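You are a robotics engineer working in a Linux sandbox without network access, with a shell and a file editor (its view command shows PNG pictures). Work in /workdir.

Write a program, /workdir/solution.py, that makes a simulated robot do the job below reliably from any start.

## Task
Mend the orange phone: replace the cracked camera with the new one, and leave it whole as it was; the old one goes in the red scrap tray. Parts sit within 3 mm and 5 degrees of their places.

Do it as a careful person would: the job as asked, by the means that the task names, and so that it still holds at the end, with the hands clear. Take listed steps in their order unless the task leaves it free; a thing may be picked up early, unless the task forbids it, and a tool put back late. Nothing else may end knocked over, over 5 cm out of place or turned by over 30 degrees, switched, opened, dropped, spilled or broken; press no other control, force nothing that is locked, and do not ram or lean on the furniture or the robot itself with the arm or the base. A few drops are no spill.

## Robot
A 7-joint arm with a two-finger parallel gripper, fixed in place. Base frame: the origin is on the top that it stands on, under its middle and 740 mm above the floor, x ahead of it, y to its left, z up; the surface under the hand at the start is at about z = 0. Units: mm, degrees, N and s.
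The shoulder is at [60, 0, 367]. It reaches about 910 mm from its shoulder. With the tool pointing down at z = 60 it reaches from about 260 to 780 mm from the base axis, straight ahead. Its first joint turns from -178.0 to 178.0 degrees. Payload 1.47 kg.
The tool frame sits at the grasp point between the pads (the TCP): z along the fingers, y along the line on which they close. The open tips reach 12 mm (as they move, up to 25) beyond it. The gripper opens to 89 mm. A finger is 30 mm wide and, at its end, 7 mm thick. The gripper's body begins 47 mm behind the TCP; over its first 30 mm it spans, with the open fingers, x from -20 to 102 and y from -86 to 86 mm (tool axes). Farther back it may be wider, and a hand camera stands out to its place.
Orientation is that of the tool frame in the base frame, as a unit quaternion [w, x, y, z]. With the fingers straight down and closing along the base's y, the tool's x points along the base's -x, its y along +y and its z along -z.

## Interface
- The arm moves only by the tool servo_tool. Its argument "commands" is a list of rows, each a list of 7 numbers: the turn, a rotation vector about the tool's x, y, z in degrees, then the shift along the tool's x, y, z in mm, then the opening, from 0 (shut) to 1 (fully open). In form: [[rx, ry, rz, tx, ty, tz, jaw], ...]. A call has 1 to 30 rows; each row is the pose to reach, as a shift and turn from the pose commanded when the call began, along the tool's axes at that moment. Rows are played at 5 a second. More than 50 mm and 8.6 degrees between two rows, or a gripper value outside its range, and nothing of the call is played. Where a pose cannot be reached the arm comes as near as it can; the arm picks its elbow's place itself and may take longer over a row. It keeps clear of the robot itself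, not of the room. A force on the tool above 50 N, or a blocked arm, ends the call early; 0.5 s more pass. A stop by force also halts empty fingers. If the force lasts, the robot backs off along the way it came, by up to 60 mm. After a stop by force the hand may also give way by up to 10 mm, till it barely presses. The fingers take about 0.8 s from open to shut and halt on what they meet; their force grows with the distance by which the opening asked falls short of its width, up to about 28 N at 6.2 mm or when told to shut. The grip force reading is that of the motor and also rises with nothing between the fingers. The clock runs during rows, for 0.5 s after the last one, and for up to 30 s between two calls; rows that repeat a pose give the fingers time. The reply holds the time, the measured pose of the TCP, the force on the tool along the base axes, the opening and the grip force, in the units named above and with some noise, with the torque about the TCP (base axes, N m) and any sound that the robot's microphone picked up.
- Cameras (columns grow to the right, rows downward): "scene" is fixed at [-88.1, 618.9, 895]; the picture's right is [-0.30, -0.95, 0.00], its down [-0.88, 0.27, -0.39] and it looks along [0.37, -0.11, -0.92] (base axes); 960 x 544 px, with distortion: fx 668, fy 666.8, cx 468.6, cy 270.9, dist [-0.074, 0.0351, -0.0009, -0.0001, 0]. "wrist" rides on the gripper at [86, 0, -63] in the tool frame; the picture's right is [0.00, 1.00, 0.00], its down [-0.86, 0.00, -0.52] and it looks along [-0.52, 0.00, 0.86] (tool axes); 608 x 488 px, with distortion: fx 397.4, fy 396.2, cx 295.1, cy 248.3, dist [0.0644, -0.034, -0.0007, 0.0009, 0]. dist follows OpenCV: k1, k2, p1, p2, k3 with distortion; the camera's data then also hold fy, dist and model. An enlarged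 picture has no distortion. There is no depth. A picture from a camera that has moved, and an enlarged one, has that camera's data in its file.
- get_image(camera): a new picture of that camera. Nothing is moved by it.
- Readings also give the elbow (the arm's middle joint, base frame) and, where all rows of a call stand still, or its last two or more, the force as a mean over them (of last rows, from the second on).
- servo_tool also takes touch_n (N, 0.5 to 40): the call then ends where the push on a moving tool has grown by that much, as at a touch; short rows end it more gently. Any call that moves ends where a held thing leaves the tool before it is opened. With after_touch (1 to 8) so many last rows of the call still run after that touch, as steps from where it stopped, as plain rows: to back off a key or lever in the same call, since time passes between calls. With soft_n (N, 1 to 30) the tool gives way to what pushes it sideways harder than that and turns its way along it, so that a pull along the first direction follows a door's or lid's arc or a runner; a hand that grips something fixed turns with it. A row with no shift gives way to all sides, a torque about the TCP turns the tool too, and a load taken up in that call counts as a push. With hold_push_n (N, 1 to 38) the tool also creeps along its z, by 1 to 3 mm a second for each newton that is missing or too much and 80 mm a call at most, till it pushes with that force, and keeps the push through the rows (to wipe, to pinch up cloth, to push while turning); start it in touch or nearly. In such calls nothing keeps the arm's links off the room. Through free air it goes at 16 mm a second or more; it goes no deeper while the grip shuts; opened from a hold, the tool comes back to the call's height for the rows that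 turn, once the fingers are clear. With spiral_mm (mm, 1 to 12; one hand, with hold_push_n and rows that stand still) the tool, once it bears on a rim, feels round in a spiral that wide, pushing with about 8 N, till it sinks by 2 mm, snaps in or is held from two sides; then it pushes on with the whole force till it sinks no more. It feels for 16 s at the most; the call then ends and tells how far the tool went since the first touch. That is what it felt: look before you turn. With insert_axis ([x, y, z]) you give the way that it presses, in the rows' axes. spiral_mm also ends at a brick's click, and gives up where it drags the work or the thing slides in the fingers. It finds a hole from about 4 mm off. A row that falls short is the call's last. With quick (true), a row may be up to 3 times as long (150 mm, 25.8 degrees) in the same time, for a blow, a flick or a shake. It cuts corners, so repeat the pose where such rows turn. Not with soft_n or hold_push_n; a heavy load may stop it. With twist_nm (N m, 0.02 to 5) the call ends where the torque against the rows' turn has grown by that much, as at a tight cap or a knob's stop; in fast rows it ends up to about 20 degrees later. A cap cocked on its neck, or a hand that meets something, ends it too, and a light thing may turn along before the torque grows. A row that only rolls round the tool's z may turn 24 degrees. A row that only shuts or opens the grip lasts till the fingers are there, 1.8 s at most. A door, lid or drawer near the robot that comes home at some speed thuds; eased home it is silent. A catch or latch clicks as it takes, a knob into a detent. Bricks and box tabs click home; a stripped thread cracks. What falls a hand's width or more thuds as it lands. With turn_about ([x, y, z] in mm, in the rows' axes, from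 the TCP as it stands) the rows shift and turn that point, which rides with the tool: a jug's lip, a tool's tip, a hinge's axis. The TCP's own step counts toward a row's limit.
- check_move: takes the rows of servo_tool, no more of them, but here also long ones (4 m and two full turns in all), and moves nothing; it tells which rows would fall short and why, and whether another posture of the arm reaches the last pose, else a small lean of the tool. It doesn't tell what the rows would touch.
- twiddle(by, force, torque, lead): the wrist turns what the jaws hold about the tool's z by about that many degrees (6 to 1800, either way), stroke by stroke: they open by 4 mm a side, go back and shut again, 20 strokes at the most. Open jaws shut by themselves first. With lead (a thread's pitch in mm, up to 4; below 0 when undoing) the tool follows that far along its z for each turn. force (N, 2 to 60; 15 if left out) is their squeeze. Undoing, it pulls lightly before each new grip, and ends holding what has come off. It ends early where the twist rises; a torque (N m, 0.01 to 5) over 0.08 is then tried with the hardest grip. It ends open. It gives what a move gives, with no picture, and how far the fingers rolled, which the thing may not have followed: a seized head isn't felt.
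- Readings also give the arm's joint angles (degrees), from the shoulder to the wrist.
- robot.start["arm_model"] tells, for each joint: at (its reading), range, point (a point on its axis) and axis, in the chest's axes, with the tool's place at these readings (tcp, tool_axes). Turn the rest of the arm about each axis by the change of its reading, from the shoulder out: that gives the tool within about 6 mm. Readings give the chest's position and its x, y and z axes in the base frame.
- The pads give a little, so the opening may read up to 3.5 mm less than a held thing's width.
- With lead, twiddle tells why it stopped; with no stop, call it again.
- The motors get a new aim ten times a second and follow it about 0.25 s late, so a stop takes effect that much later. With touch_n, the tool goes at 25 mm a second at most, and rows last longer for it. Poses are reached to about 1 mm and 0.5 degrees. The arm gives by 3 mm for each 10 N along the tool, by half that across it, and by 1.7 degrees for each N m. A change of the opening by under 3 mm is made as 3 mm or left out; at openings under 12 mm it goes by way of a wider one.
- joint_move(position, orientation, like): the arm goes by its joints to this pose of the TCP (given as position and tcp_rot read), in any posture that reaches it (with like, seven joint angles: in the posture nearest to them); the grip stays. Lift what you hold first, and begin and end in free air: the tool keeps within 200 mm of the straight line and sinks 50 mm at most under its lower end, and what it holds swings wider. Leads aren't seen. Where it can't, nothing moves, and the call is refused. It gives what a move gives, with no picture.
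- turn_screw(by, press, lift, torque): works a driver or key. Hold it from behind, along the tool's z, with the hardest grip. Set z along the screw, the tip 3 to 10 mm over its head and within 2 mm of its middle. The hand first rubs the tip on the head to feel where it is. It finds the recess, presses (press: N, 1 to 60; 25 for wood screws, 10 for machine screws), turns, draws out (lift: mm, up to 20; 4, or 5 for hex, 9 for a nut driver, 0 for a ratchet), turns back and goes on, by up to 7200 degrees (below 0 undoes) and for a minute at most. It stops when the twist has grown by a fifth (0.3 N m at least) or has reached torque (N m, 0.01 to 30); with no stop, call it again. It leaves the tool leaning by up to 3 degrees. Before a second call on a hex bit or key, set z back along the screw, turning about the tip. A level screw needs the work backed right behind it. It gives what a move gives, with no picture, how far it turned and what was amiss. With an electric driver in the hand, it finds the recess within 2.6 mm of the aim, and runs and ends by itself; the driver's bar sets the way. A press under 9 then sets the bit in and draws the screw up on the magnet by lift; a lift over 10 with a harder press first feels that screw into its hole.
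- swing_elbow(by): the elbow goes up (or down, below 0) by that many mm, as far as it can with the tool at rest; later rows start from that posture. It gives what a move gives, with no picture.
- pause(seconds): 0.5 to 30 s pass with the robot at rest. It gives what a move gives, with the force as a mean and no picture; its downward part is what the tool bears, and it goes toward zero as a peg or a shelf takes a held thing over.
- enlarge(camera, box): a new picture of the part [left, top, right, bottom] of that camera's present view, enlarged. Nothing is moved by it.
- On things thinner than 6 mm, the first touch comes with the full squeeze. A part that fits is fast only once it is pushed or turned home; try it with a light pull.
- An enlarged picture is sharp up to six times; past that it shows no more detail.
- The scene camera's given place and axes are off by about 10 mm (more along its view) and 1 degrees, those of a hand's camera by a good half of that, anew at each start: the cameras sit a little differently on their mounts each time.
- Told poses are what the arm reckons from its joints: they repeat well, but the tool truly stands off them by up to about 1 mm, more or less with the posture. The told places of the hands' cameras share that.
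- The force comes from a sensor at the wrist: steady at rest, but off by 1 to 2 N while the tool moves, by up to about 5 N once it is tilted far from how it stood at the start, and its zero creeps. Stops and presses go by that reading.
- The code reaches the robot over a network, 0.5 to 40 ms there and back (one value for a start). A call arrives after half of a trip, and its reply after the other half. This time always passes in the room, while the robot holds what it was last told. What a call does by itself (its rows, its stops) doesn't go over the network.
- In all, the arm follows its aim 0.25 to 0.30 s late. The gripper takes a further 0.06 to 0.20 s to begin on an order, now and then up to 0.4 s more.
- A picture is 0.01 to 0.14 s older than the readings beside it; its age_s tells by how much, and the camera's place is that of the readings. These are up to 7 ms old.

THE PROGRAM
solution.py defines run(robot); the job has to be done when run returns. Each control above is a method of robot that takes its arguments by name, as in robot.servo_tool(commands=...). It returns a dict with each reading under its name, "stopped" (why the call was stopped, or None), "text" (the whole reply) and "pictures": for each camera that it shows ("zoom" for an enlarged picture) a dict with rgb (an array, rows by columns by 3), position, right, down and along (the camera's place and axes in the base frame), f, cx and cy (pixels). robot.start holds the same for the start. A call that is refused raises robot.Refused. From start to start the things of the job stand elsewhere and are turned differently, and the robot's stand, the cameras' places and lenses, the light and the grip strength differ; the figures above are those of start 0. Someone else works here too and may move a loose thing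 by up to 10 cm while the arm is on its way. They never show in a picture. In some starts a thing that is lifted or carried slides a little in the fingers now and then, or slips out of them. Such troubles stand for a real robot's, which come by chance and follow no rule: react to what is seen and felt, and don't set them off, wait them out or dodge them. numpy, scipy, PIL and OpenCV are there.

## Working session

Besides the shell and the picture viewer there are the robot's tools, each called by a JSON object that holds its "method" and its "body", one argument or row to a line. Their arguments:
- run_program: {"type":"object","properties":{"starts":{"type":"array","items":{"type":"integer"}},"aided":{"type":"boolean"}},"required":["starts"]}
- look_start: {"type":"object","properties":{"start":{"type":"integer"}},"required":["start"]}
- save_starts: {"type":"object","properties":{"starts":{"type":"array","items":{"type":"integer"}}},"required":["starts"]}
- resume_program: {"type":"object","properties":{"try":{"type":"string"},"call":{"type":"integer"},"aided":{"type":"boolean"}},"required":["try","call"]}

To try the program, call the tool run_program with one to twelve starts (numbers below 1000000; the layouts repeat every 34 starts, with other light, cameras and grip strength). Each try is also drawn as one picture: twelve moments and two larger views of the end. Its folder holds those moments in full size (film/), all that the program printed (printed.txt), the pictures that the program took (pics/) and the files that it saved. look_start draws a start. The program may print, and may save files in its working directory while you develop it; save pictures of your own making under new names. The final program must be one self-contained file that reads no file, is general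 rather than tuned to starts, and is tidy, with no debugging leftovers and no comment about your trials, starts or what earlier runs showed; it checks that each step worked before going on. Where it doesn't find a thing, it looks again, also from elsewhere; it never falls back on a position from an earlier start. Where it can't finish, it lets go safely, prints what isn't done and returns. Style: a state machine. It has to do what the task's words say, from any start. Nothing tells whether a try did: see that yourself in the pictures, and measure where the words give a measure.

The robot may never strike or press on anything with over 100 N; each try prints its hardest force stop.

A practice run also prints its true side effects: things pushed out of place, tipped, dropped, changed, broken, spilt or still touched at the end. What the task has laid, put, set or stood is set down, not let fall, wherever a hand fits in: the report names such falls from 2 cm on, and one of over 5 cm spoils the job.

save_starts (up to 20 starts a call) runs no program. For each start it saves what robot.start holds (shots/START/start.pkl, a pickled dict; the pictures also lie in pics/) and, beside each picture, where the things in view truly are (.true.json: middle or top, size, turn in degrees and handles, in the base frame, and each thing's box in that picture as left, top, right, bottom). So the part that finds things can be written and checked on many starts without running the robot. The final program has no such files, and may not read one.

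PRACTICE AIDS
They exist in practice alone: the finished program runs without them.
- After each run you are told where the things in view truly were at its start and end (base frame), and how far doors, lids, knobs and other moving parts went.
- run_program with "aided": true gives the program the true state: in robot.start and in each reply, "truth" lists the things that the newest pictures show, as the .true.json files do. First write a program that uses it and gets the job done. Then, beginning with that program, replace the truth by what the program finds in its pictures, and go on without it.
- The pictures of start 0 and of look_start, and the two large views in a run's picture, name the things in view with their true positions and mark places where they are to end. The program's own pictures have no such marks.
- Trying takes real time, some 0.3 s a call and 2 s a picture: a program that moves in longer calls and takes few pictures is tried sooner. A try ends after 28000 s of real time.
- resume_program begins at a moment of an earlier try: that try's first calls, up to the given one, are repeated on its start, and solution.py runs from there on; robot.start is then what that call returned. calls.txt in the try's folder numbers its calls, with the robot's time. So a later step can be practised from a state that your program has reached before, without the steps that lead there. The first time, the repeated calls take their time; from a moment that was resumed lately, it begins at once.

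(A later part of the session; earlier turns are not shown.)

```bash
cd /workdir && ls shots/0 shots/0/pics && cat shots/0/pics/000_scene.true.json | python3 -c "
import json,sys
d=json.load(sys.stdin)
for t in (d if isinstance(d,list) else d.get('things',d)): print(t)
"; cat dev/mont.py; python3 dev/mont.py /tmp/m1.png 2 shots/{0,1,2,3,4,5}/pics/000_scene.png
```

```text
shots/0:
pics
start.pkl

shots/0/pics:
000_scene.json
000_scene.png
000_scene.true.json
000_wrist.json
000_wrist.png
000_wrist.true.json
{'name': 'opened chassis', 'centre': [220.0, 520.0, 23.0], 'size': [58.0, 121.0, 6.0], 'yaw': -90.0, 'tilt': 0, 'foot_top_z': [20.0, 27.0]}
{'name': 'rear shell', 'centre': [220.0, 520.0, 30.0], 'size': [58.0, 121.0, 11.0], 'yaw': -90.0, 'tilt': 0, 'foot_top_z': [24.0, 35.0], 'box': [443, 251, 475, 268]}
{'name': 'new camera', 'centre': [312.0, 568.0, 2.0], 'size': [13.0, 13.0, 5.0], 'yaw': 46.0, 'tilt': 0, 'foot_top_z': [0.0, 5.0], 'box': [415, 245, 426, 256]}
{'name': 'bumper case', 'centre': [220.0, 520.0, 31.0], 'size': [62.0, 125.0, 11.0], 'yaw': -90.0, 'tilt': 0, 'foot_top_z': [25.0, 37.0], 'box': [437, 247, 501, 337]}
{'name': 'red scrap tray', 'top': [275.0, 665.0, 4.0], 'size': [92.0, 76.0], 'yaw': -90.0}
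{'name': 'round cell', 'centre': [185.0, 130.0, 35.0], 'size': [18.0, 18.0, 65.0], 'yaw': -90.0, 'tilt': 0, 'foot_top_z': [2.0, 67.0]}
{'name': 'round cell', 'centre': [237.0, 130.0, 35.0], 'size': [18.0, 18.0, 65.0], 'yaw': -40.0, 'tilt': 0, 'foot_top_z': [2.0, 67.0], 'box': [700, 196, 724, 223]}
import sys
from PIL import Image, ImageDraw
out=sys.argv[1]; cols=int(sys.argv[2]); fs=sys.argv[3:]
ims=[Image.open(f).convert('RGB') for f in fs]
w=max(i.width for i in ims); h=max(i.height for i in ims)
rows=(len(ims)+cols-1)//cols
m=Image.new('RGB',(w*cols,h*rows))
for k,i in enumerate(ims):
    ImageDraw.Draw(i).text((3,3),'/'.join(fs[k].split('/')[-3:]),fill=(255,255,0))
    m.paste(i,((k%cols)*w,(k//cols)*h))
if m.width>2000: m=m.resize((2000,m.height*2000//m.width),Image.LANCZOS)
m.save(out)
```

View /tmp/m1.png

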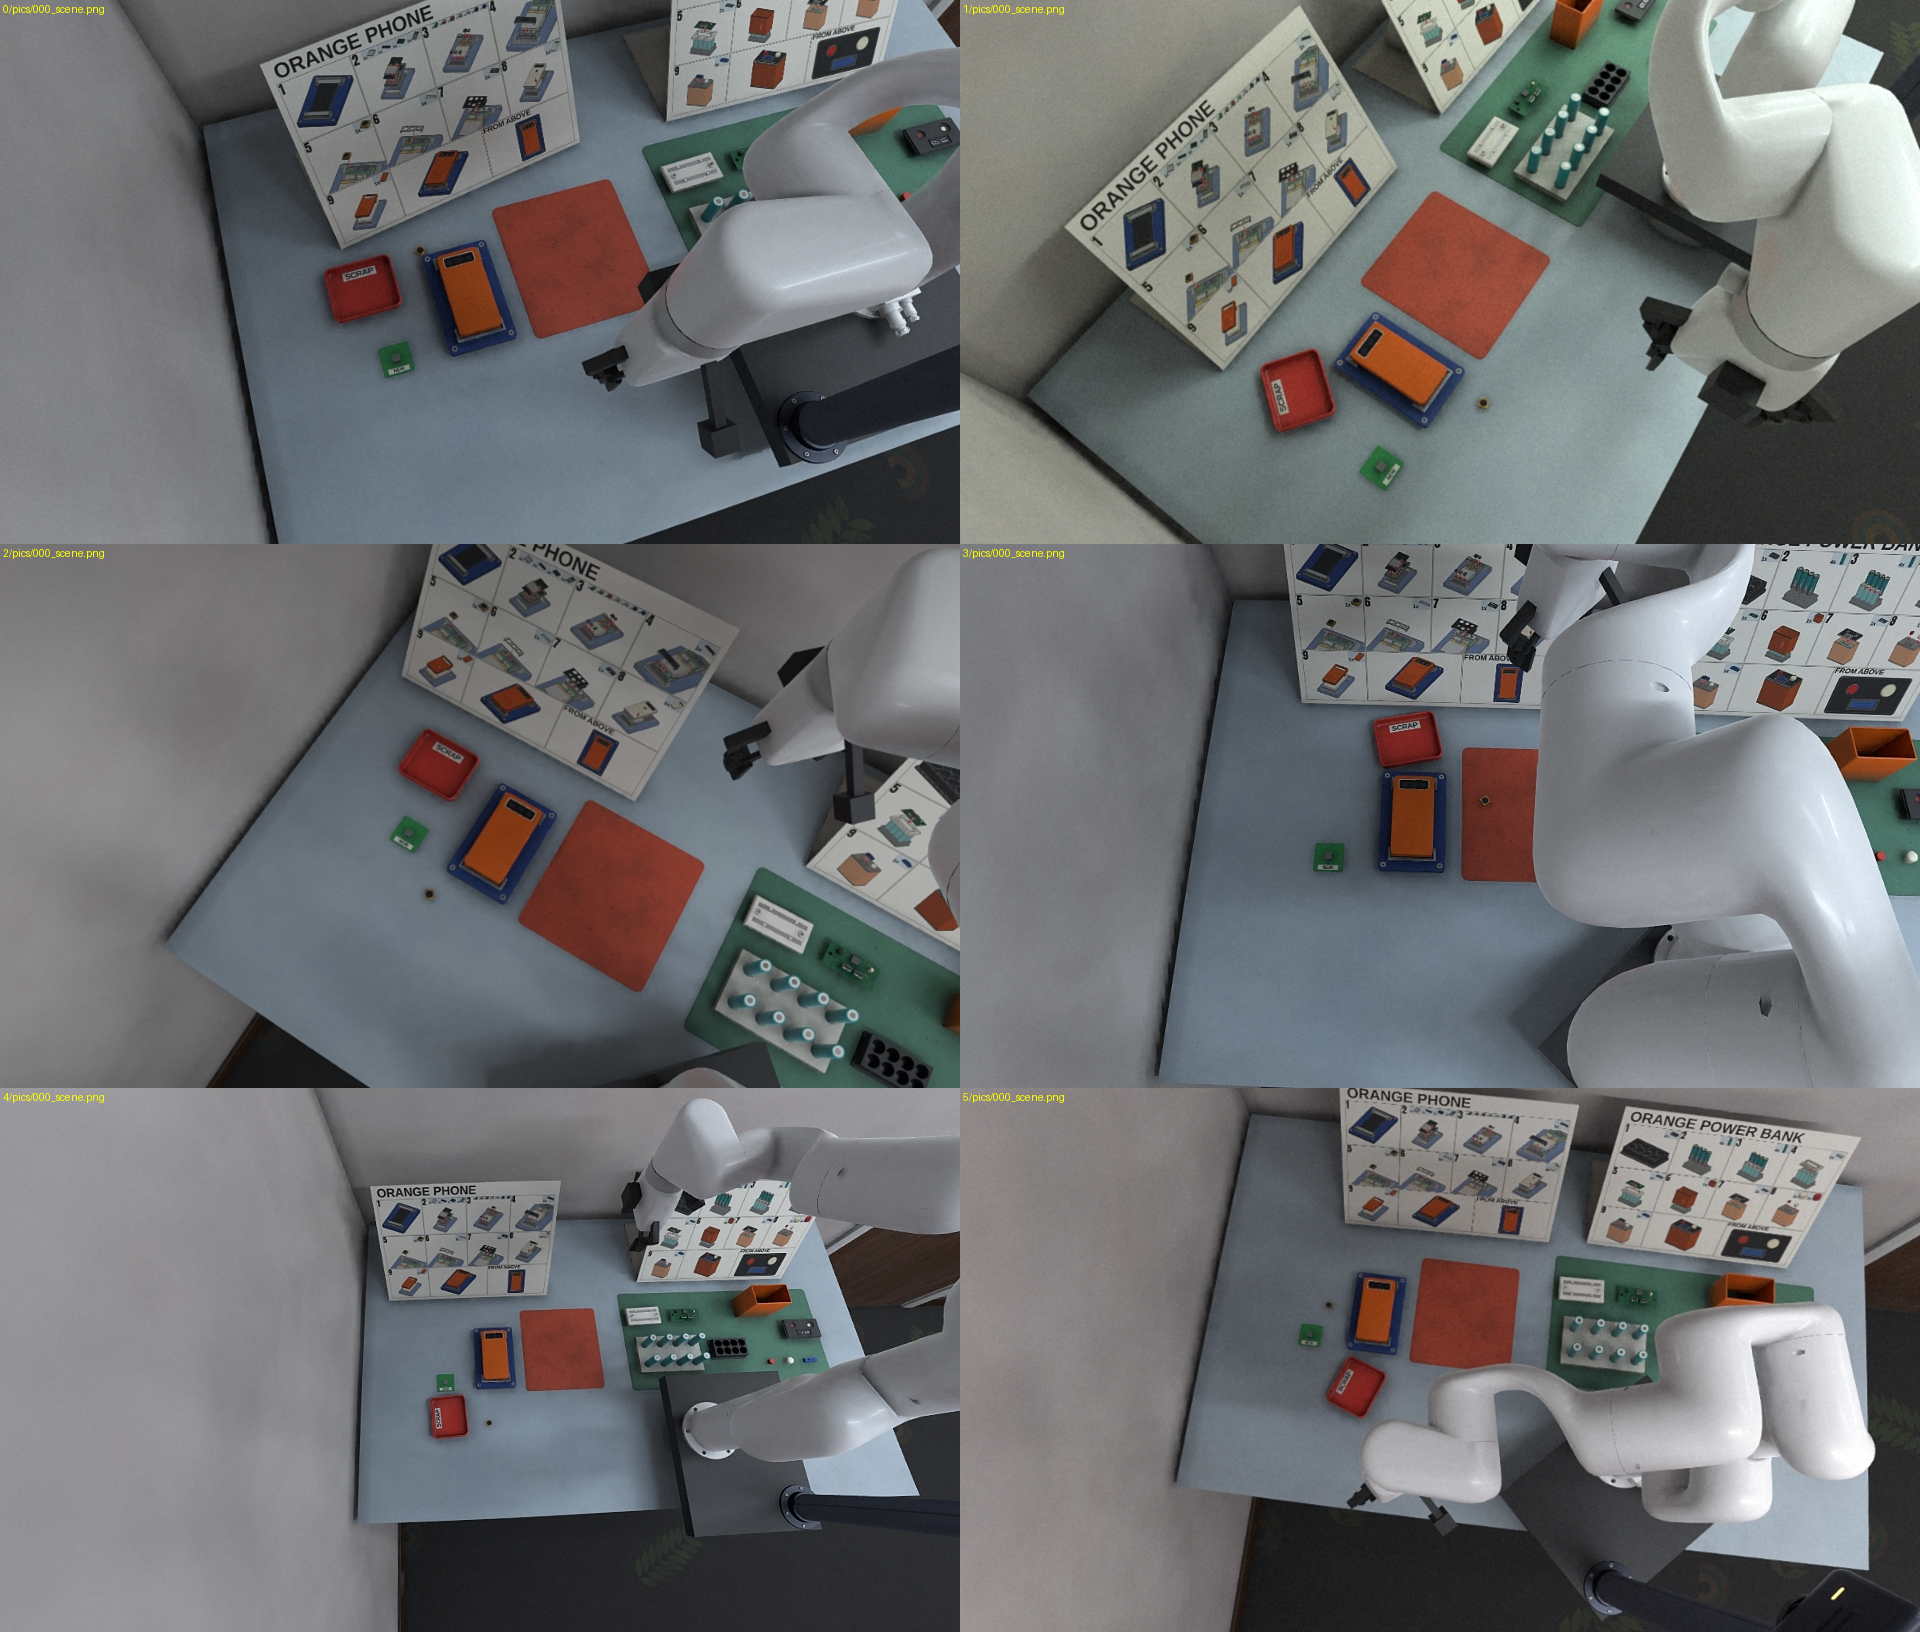

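```bash
cd /workdir && cat > dev/tab.py <<'E'
import pickle,json,numpy as np
from scipy.spatial.transform import Rotation as Rot
for s in range(20):
    st=pickle.load(open(f'shots/{s}/start.pkl','rb'))
    T={}
    for c in ('scene','wrist'):
        d=json.load(open(f'shots/{s}/pics/000_{c}.true.json'))
        for t in (d if isinstance(d,list) else d['things']): T.setdefault(t['name'],t)
    ph=T['bumper case']; a=np.radians(ph['yaw']+90); U=np.array([np.cos(a),np.sin(a)]); V=np.array([-U[1],U[0]])
    def uv(p): d=np.array(p[:2])-ph['centre'][:2]; return np.round([d@U,d@V]).astype(int).tolist()
    q=st['tcp_rot']; R=Rot.from_quat([q[1],q[2],q[3],q[0]]).as_matrix()
    nc=T.get('new camera'); tr=T.get('red scrap tray'); lf=T.get('repair leaflet')
    print(s,'ph',ph['centre'][:2],'u',ph['yaw']+90,'base',uv([0,0]),'tcp',uv(st['position']),round(st['position'][2]),'z',np.round(R[2,2],2),'j',np.round(st['joint angles']).astype(int).tolist(),'\n    new',nc and (uv(nc['centre']),nc['centre'][2],nc['tilt'],round(np.hypot(*nc['centre'][:2]))),'tray',tr and (uv(tr['top']),tr['yaw']-ph['yaw'],round(np.hypot(*tr['top'][:2]))),'leaf',lf and (uv(lf['centre']),lf['yaw']-ph['yaw']), 'cam',uv(st['pictures']['scene']['position']),round(st['pictures']['scene']['position'][2]),round(st['pictures']['scene']['f']),'wf',round(st['pictures']['wrist']['f']),st['pictures']['wrist']['rgb'].shape)
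E
python3 dev/tab.py; ls runs/005_start0/pics | head -50; ls runs/006_start0/pics | head -80
```

```text
0 ph [220.0, 520.0] u 0.0 base [-220, -520] tcp [-211, -126] 276 z -1.0 j [91, -10, 6, 137, 1, 54, -84] 
    new ([92, 48], 2.0, 0, 648) tray ([55, 145], 0.0, 720) leaf None cam [-308, 99] 895 668 wf 397 (488, 608, 3)
1 ph [520.0, -220.0] u -90.0 base [-220, -520] tcp [-310, -66] 340 z -1.0 j [93, -40, -65, 126, -37, 76, -136] 
    new ([-124, -25], 2.0, 0, 504) tray ([97, 106], 54.0, 702) leaf None cam [-200, 218] 910 685 wf 397 (488, 608, 3)
2 ph [488.0, 106.0] u -45.0 base [-270, -420] tcp [152, -231] 305 z -1.0 j [-45, -11, 20, 132, 4, 59, 152] 
    new ([-122, 51], 2.0, 0, 494) tray ([54, 145], 0.0, 652) leaf ([255, 71], 0.0) cam [-258, -97] 937 659 wf 397 (488, 608, 3)
3 ph [488.0, 106.0] u -45.0 base [-270, -420] tcp [108, -152] 338 z -1.0 j [-100, -53, 67, 125, 48, 86, 129] 
    new ([37, -110], 4.0, 0, 436) tray ([137, 13], 12.0, 594) leaf ([298, -20], 0.0) cam [-313, -19] 892 626 wf 397 (488, 608, 3)
4 ph [520.0, -220.0] u -90.0 base [-220, -520] tcp [200, -296] 258 z -1.0 j [-68, 1, -1, 127, 0, 51, 111] 
    new ([-165, 22], 2.0, 0, 545) tray ([-147, 118], 94.0, 642) leaf None cam [-300, 86] 979 402 wf 397 (488, 608, 3)
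5 ph [559.0, 177.0] u -45.0 base [-270, -520] tcp [-317, -102] 318 z -1.0 j [50, -15, 8, 134, 2, 61, -124] 
    new ([6, 98], 2.0, 0, 677) tray ([-153, 18], 69.0, 551) leaf None cam [-365, -140] 1314 685 wf 397 (488, 608, 3)
6 ph [520.0, -220.0] u -90.0 base [-220, -520] tcp [141, -332] 250 z -1.0 j [-76, -10, 5, 142, 1, 49, 108] 
    new ([-143, 111], 2.0, 0, 636) tray ([29, 146], 343.0, 711) leaf None cam [-348, -80] 908 685 wf 397 (488, 608, 3)
7 ph [283.0, -594.0] u 225.0 base [-220, -620] tcp [-80, -223] 316 z -1.0 j [-78, -13, 5, 132, 1, 60, 107] 
    new ([161, 16], 2.0, 0, 741) tray ([-137, 17], -189.0, 642) leaf None cam [-374, 47] 931 514 wf 397 (488, 608, 3)
8 ph [559.0, 177.0] u -45.0 base [-270, -520] tcp [-290, -135] 256 z -1.0 j [48, -18, 7, 148, 3, 50, -127] 
    new ([-127, 62], 2.0, 0, 600) tray ([-22, -111], 279.0, 479) leaf None cam [-236, -201] 891 685 wf 397 (488, 608, 3)
9 ph [594.0, 212.0] u -45.0 base [-270, -570] tcp [106, -299] 285 z -1.0 j [-100, -54, 73, 130, 52, 79, 128] 
    new ([-161, 86], 2.0, 0, 665) tray ([-47, -116], 313.0, 506) leaf None cam [-259, -1] 926 676 wf 397 (488, 608, 3)
10 ph [559.0, 177.0] u -45.0 base [-270, -520] tcp [1, -145] 296 z -1.0 j [88, -34, -69, 131, -35, 67, -141] 
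    new ([-119, -27], 2.0, 0, 516) tray ([52, 100], 0.0, 699) leaf ([301, 46], 0.0) cam [-202, 211] 912 685 wf 397 (488, 608, 3)
11 ph [417.0, 106.0] u -45.0 base [-220, -370] tcp [55, 4] 294 z -1.0 j [88, -34, -69, 132, -35, 66, -142] 
    new ([148, 62], 2.0, 0, 568) tray ([14, 165], 9.0, 584) leaf ([283, 16], 0.0) cam [-233, 133] 920 685 wf 397 (488, 608, 3)
12 ph [594.0, 212.0] u -45.0 base [-270, -570] tcp [156, -295] 258 z -1.0 j [-5, 1, -9, 128, 0, 51, 166] 
    new ([4, 88], 2.0, 0, 713) tray ([-60, 213], 31.0, 810) leaf ([274, -80], -5.0) cam [-361, -120] 916 685 wf 397 (488, 608, 3)
13 ph [354.0, -594.0] u 225.0 base [-170, -670] tcp [-124, -177] 324 z -1.0 j [-57, -2, 1, 120, 0, 62, 124] 
    new ([42, -58], 7.0, 61, 648) tray ([-134, 1], -12.0, 673) leaf ([236, -40], 7.0) cam [-317, -14] 927 512 wf 397 (488, 608, 3)
14 ph [453.0, 71.0] u -45.0 base [-270, -371] tcp [-152, 130] 336 z -1.0 j [30, -1, 6, 117, 0, 64, -144] 
    new ([-95, 54], 2.0, 0, 459) tray ([55, 144], 0.0, 609) leaf None cam [-189, -503] 775 685 wf 397 (488, 608, 3)
15 ph [594.0, 212.0] u -45.0 base [-270, -570] tcp [-84, -69] 278 z -1.0 j [8, 5, 21, 119, -2, 56, -151] 
    new ([39, -93], 4.0, 0, 569) tray ([28, 121], 29.0, 752) leaf ([258, -76], 12.0) cam [-197, -698] 571 685 wf 397 (488, 608, 3)
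16 ph [523.0, 141.0] u -45.0 base [-270, -470] tcp [-27, -75] 274 z -1.0 j [91, -28, -71, 134, -30, 60, -141] 
    new ([78, 174], 2.0, 0, 731) tray ([-159, 46], 133.0, 527) leaf ([268, -81], -7.0) cam [-218, 200] 936 600 wf 397 (488, 608, 3)
17 ph [523.0, 141.0] u -45.0 base [-270, -470] tcp [113, -211] 271 z -1.0 j [-102, -55, 74, 132, 54, 78, 126] 
    new ([80, -66], 2.0, 180, 534) tray ([39, 122], 314.0, 668) leaf ([245, -28], 3.0) cam [-356, 2] 875 685 wf 397 (488, 608, 3)
18 ph [220.0, 520.0] u 0.0 base [-220, -520] tcp [-242, 5] 250 z -1.0 j [94, 16, 6, 110, -2, 54, -80] 
    new ([-120, -57], 2.0, 0, 474) tray ([70, 122], -37.0, 704) leaf None cam [-192, 136] 920 646 wf 397 (488, 608, 3)
19 ph [594.0, 212.0] u -45.0 base [-270, -570] tcp [47, -233] 280 z -1.0 j [79, -32, -70, 133, -34, 63, -151] 
    new ([-88, 148], 2.0, 0, 740) tray ([-142, -47], -11.0, 538) leaf ([260, -3], 5.0) cam [-234, 0] 946 450 wf 397 (488, 608, 3)
000_scene.json
000_scene.png
000_wrist.json
000_wrist.png
014_wrist.json
014_wrist.png
017_wrist.json
017_wrist.png
038_wrist.json
038_wrist.png
040_wrist.json
040_wrist.png
041_zoom.json
041_zoom.png
044_wrist.json
044_wrist.png
045_zoom.json
045_zoom.png
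047_zoom.json
047_zoom.png
063_wrist.json
063_wrist.png
064_zoom.json
064_zoom.png
072_wrist.json
072_wrist.png
073_zoom.json
073_zoom.png
076_wrist.json
076_wrist.png
077_zoom.json
077_zoom.png
079_wrist.json
079_wrist.png
080_zoom.json
080_zoom.png
095_wrist.json
095_wrist.png
096_zoom.json
096_zoom.png
105_wrist.json
105_wrist.png
106_zoom.json
106_zoom.png
108_wrist.json
108_wrist.png
109_zoom.json
109_zoom.png
112_wrist.json
112_wrist.png
113_zoom.json
113_zoom.png
115_wrist.json
115_wrist.png
116_zoom.json
116_zoom.png
```

```bash
cd /workdir && ls runs/002_start0/pics/*.png runs/003_start0/pics/*.png runs/006_start0/pics/*.png | sed 's/runs.//;s/pics.//' | tr '\n' ' '; python3 dev/mont.py /tmp/m1.png 3 runs/005_start0/pics/{014_wrist,017_wrist,038_wrist,040_wrist,041_zoom,044_wrist,045_zoom,047_zoom,063_wrist}.png; python3 dev/mont.py /tmp/m2.png 3 $(ls runs/002_start0/pics/*.png | grep -v scene | head -9)
```

```text
002_start0/000_scene.png 002_start0/000_wrist.png 002_start0/001_zoom.png 002_start0/002_zoom.png 002_start0/003_zoom.png 002_start0/004_zoom.png 002_start0/005_zoom.png 002_start0/006_zoom.png 002_start0/007_zoom.png 002_start0/009_wrist.png 002_start0/011_wrist.png 002_start0/012_zoom.png 002_start0/013_zoom.png 002_start0/014_zoom.png 002_start0/019_wrist.png 002_start0/020_zoom.png 002_start0/021_zoom.png 002_start0/025_wrist.png 002_start0/027_wrist.png 003_start0/000_scene.png 003_start0/000_wrist.png 003_start0/001_zoom.png 003_start0/002_zoom.png 003_start0/003_zoom.png 003_start0/004_zoom.png 003_start0/005_zoom.png 003_start0/006_zoom.png 003_start0/007_zoom.png 003_start0/008_zoom.png 003_start0/012_zoom.png 003_start0/016_wrist.png 003_start0/019_wrist.png 003_start0/031_wrist.png 003_start0/032_zoom.png 006_start0/063_wrist.png 006_start0/064_zoom.png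 006_start0/072_wrist.png 006_start0/073_zoom.png 006_start0/076_wrist.png 006_start0/077_zoom.png 006_start0/079_wrist.png 006_start0/080_zoom.png 006_start0/095_wrist.png 006_start0/096_zoom.png 006_start0/105_wrist.png 006_start0/106_zoom.png 006_start0/108_wrist.png 006_start0/109_zoom.png 006_start0/112_wrist.png 006_start0/113_zoom.png 006_start0/115_wrist.png 006_start0/116_zoom.png Traceback (most recent call last):
  File "/workdir/dev/mont.py", line 4, in <module>
    ims=[Image.open(f).convert('RGB') for f in fs]
         ~~~~~~~~~~^^^
    fp = builtins.open(filename, "rb")
FileNotFoundError: [Errno 2] No such file or directory: 'runs/005_start0/pics/063_wrist.png'
```

View /tmp/m1.png

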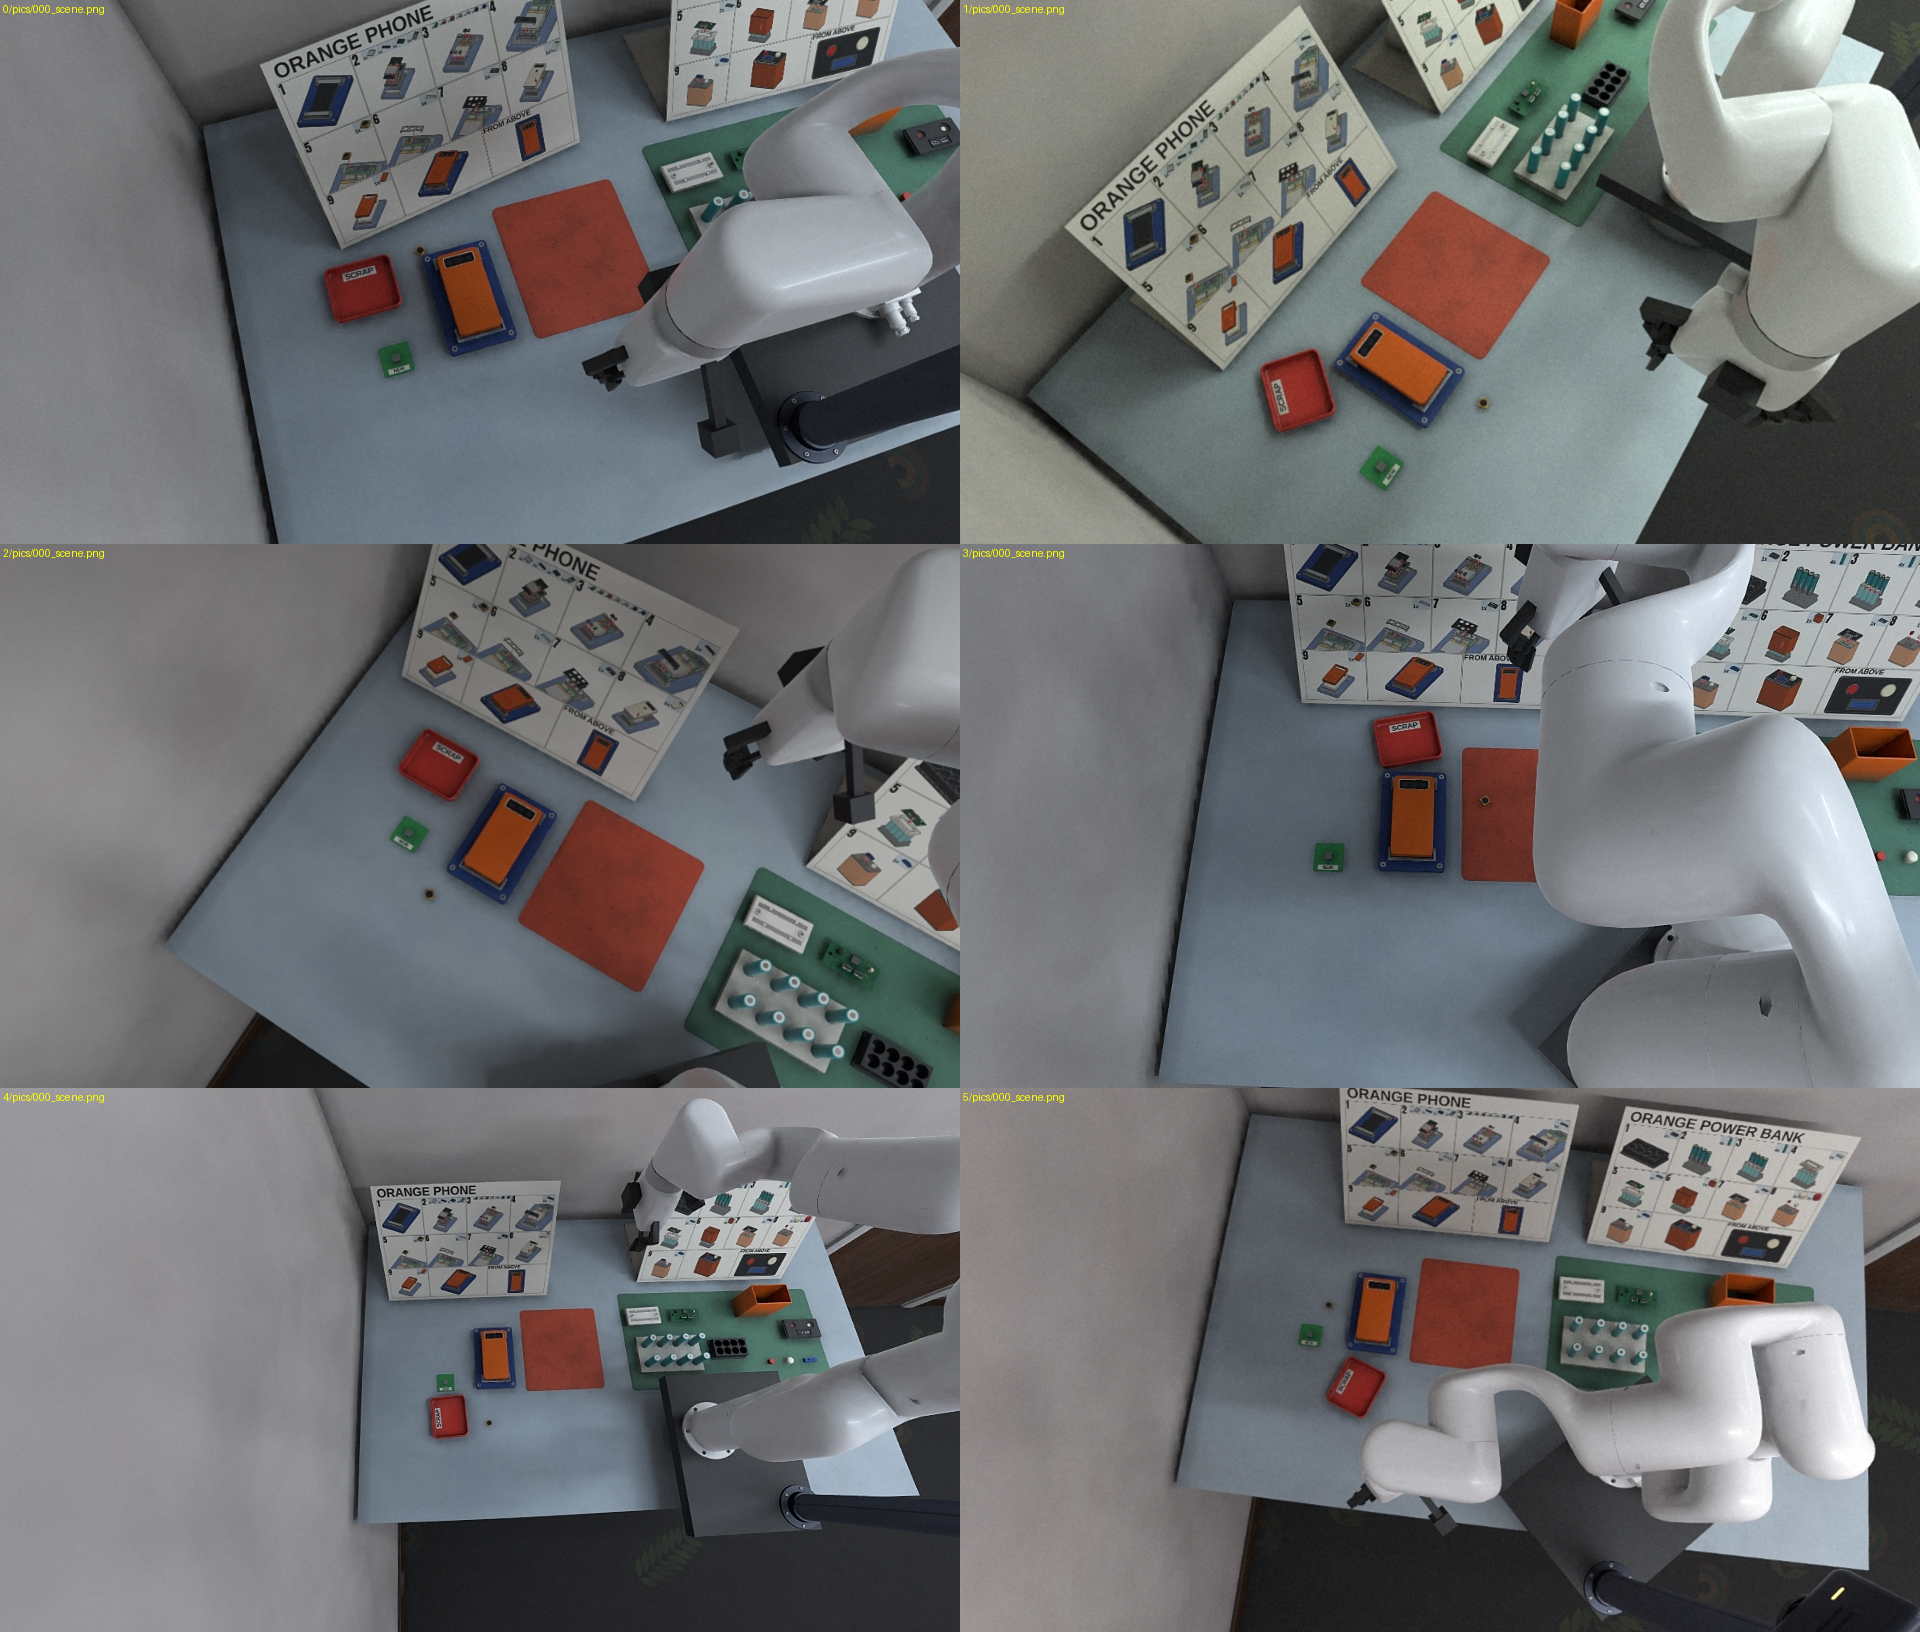

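View /tmp/m2.png

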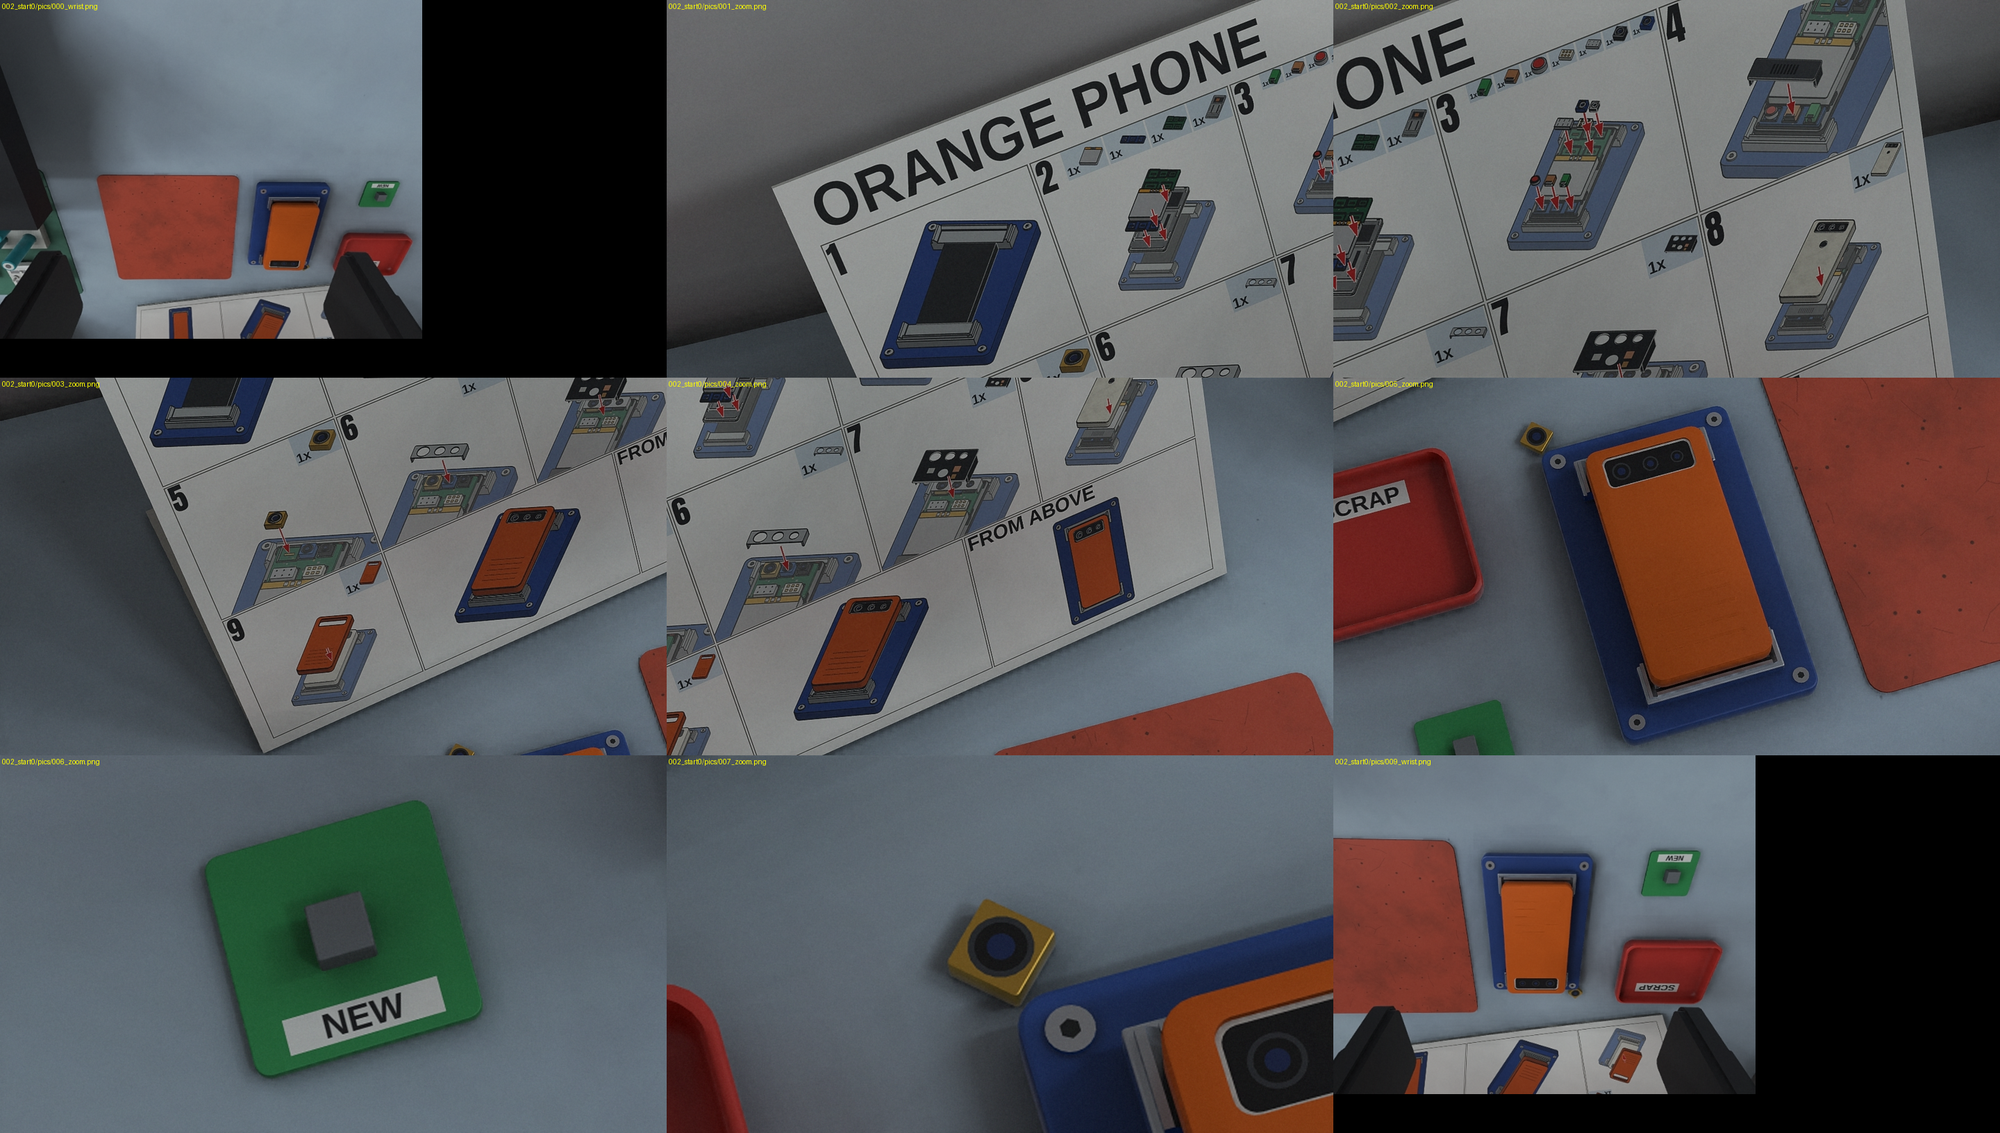

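```bash
cd /workdir && python3 dev/mont.py /tmp/m1.png 3 runs/005_start0/pics/{014_wrist,017_wrist,038_wrist,040_wrist,041_zoom,044_wrist}.png runs/002_start0/pics/{011_wrist,019_wrist,025_wrist}.png; python3 dev/mont.py /tmp/m2.png 3 runs/006_start0/pics/{063_wrist,064_zoom,072_wrist,076_wrist,077_zoom,080_zoom,095_wrist,106_zoom,113_zoom}.png
```

```text
(no output)
```

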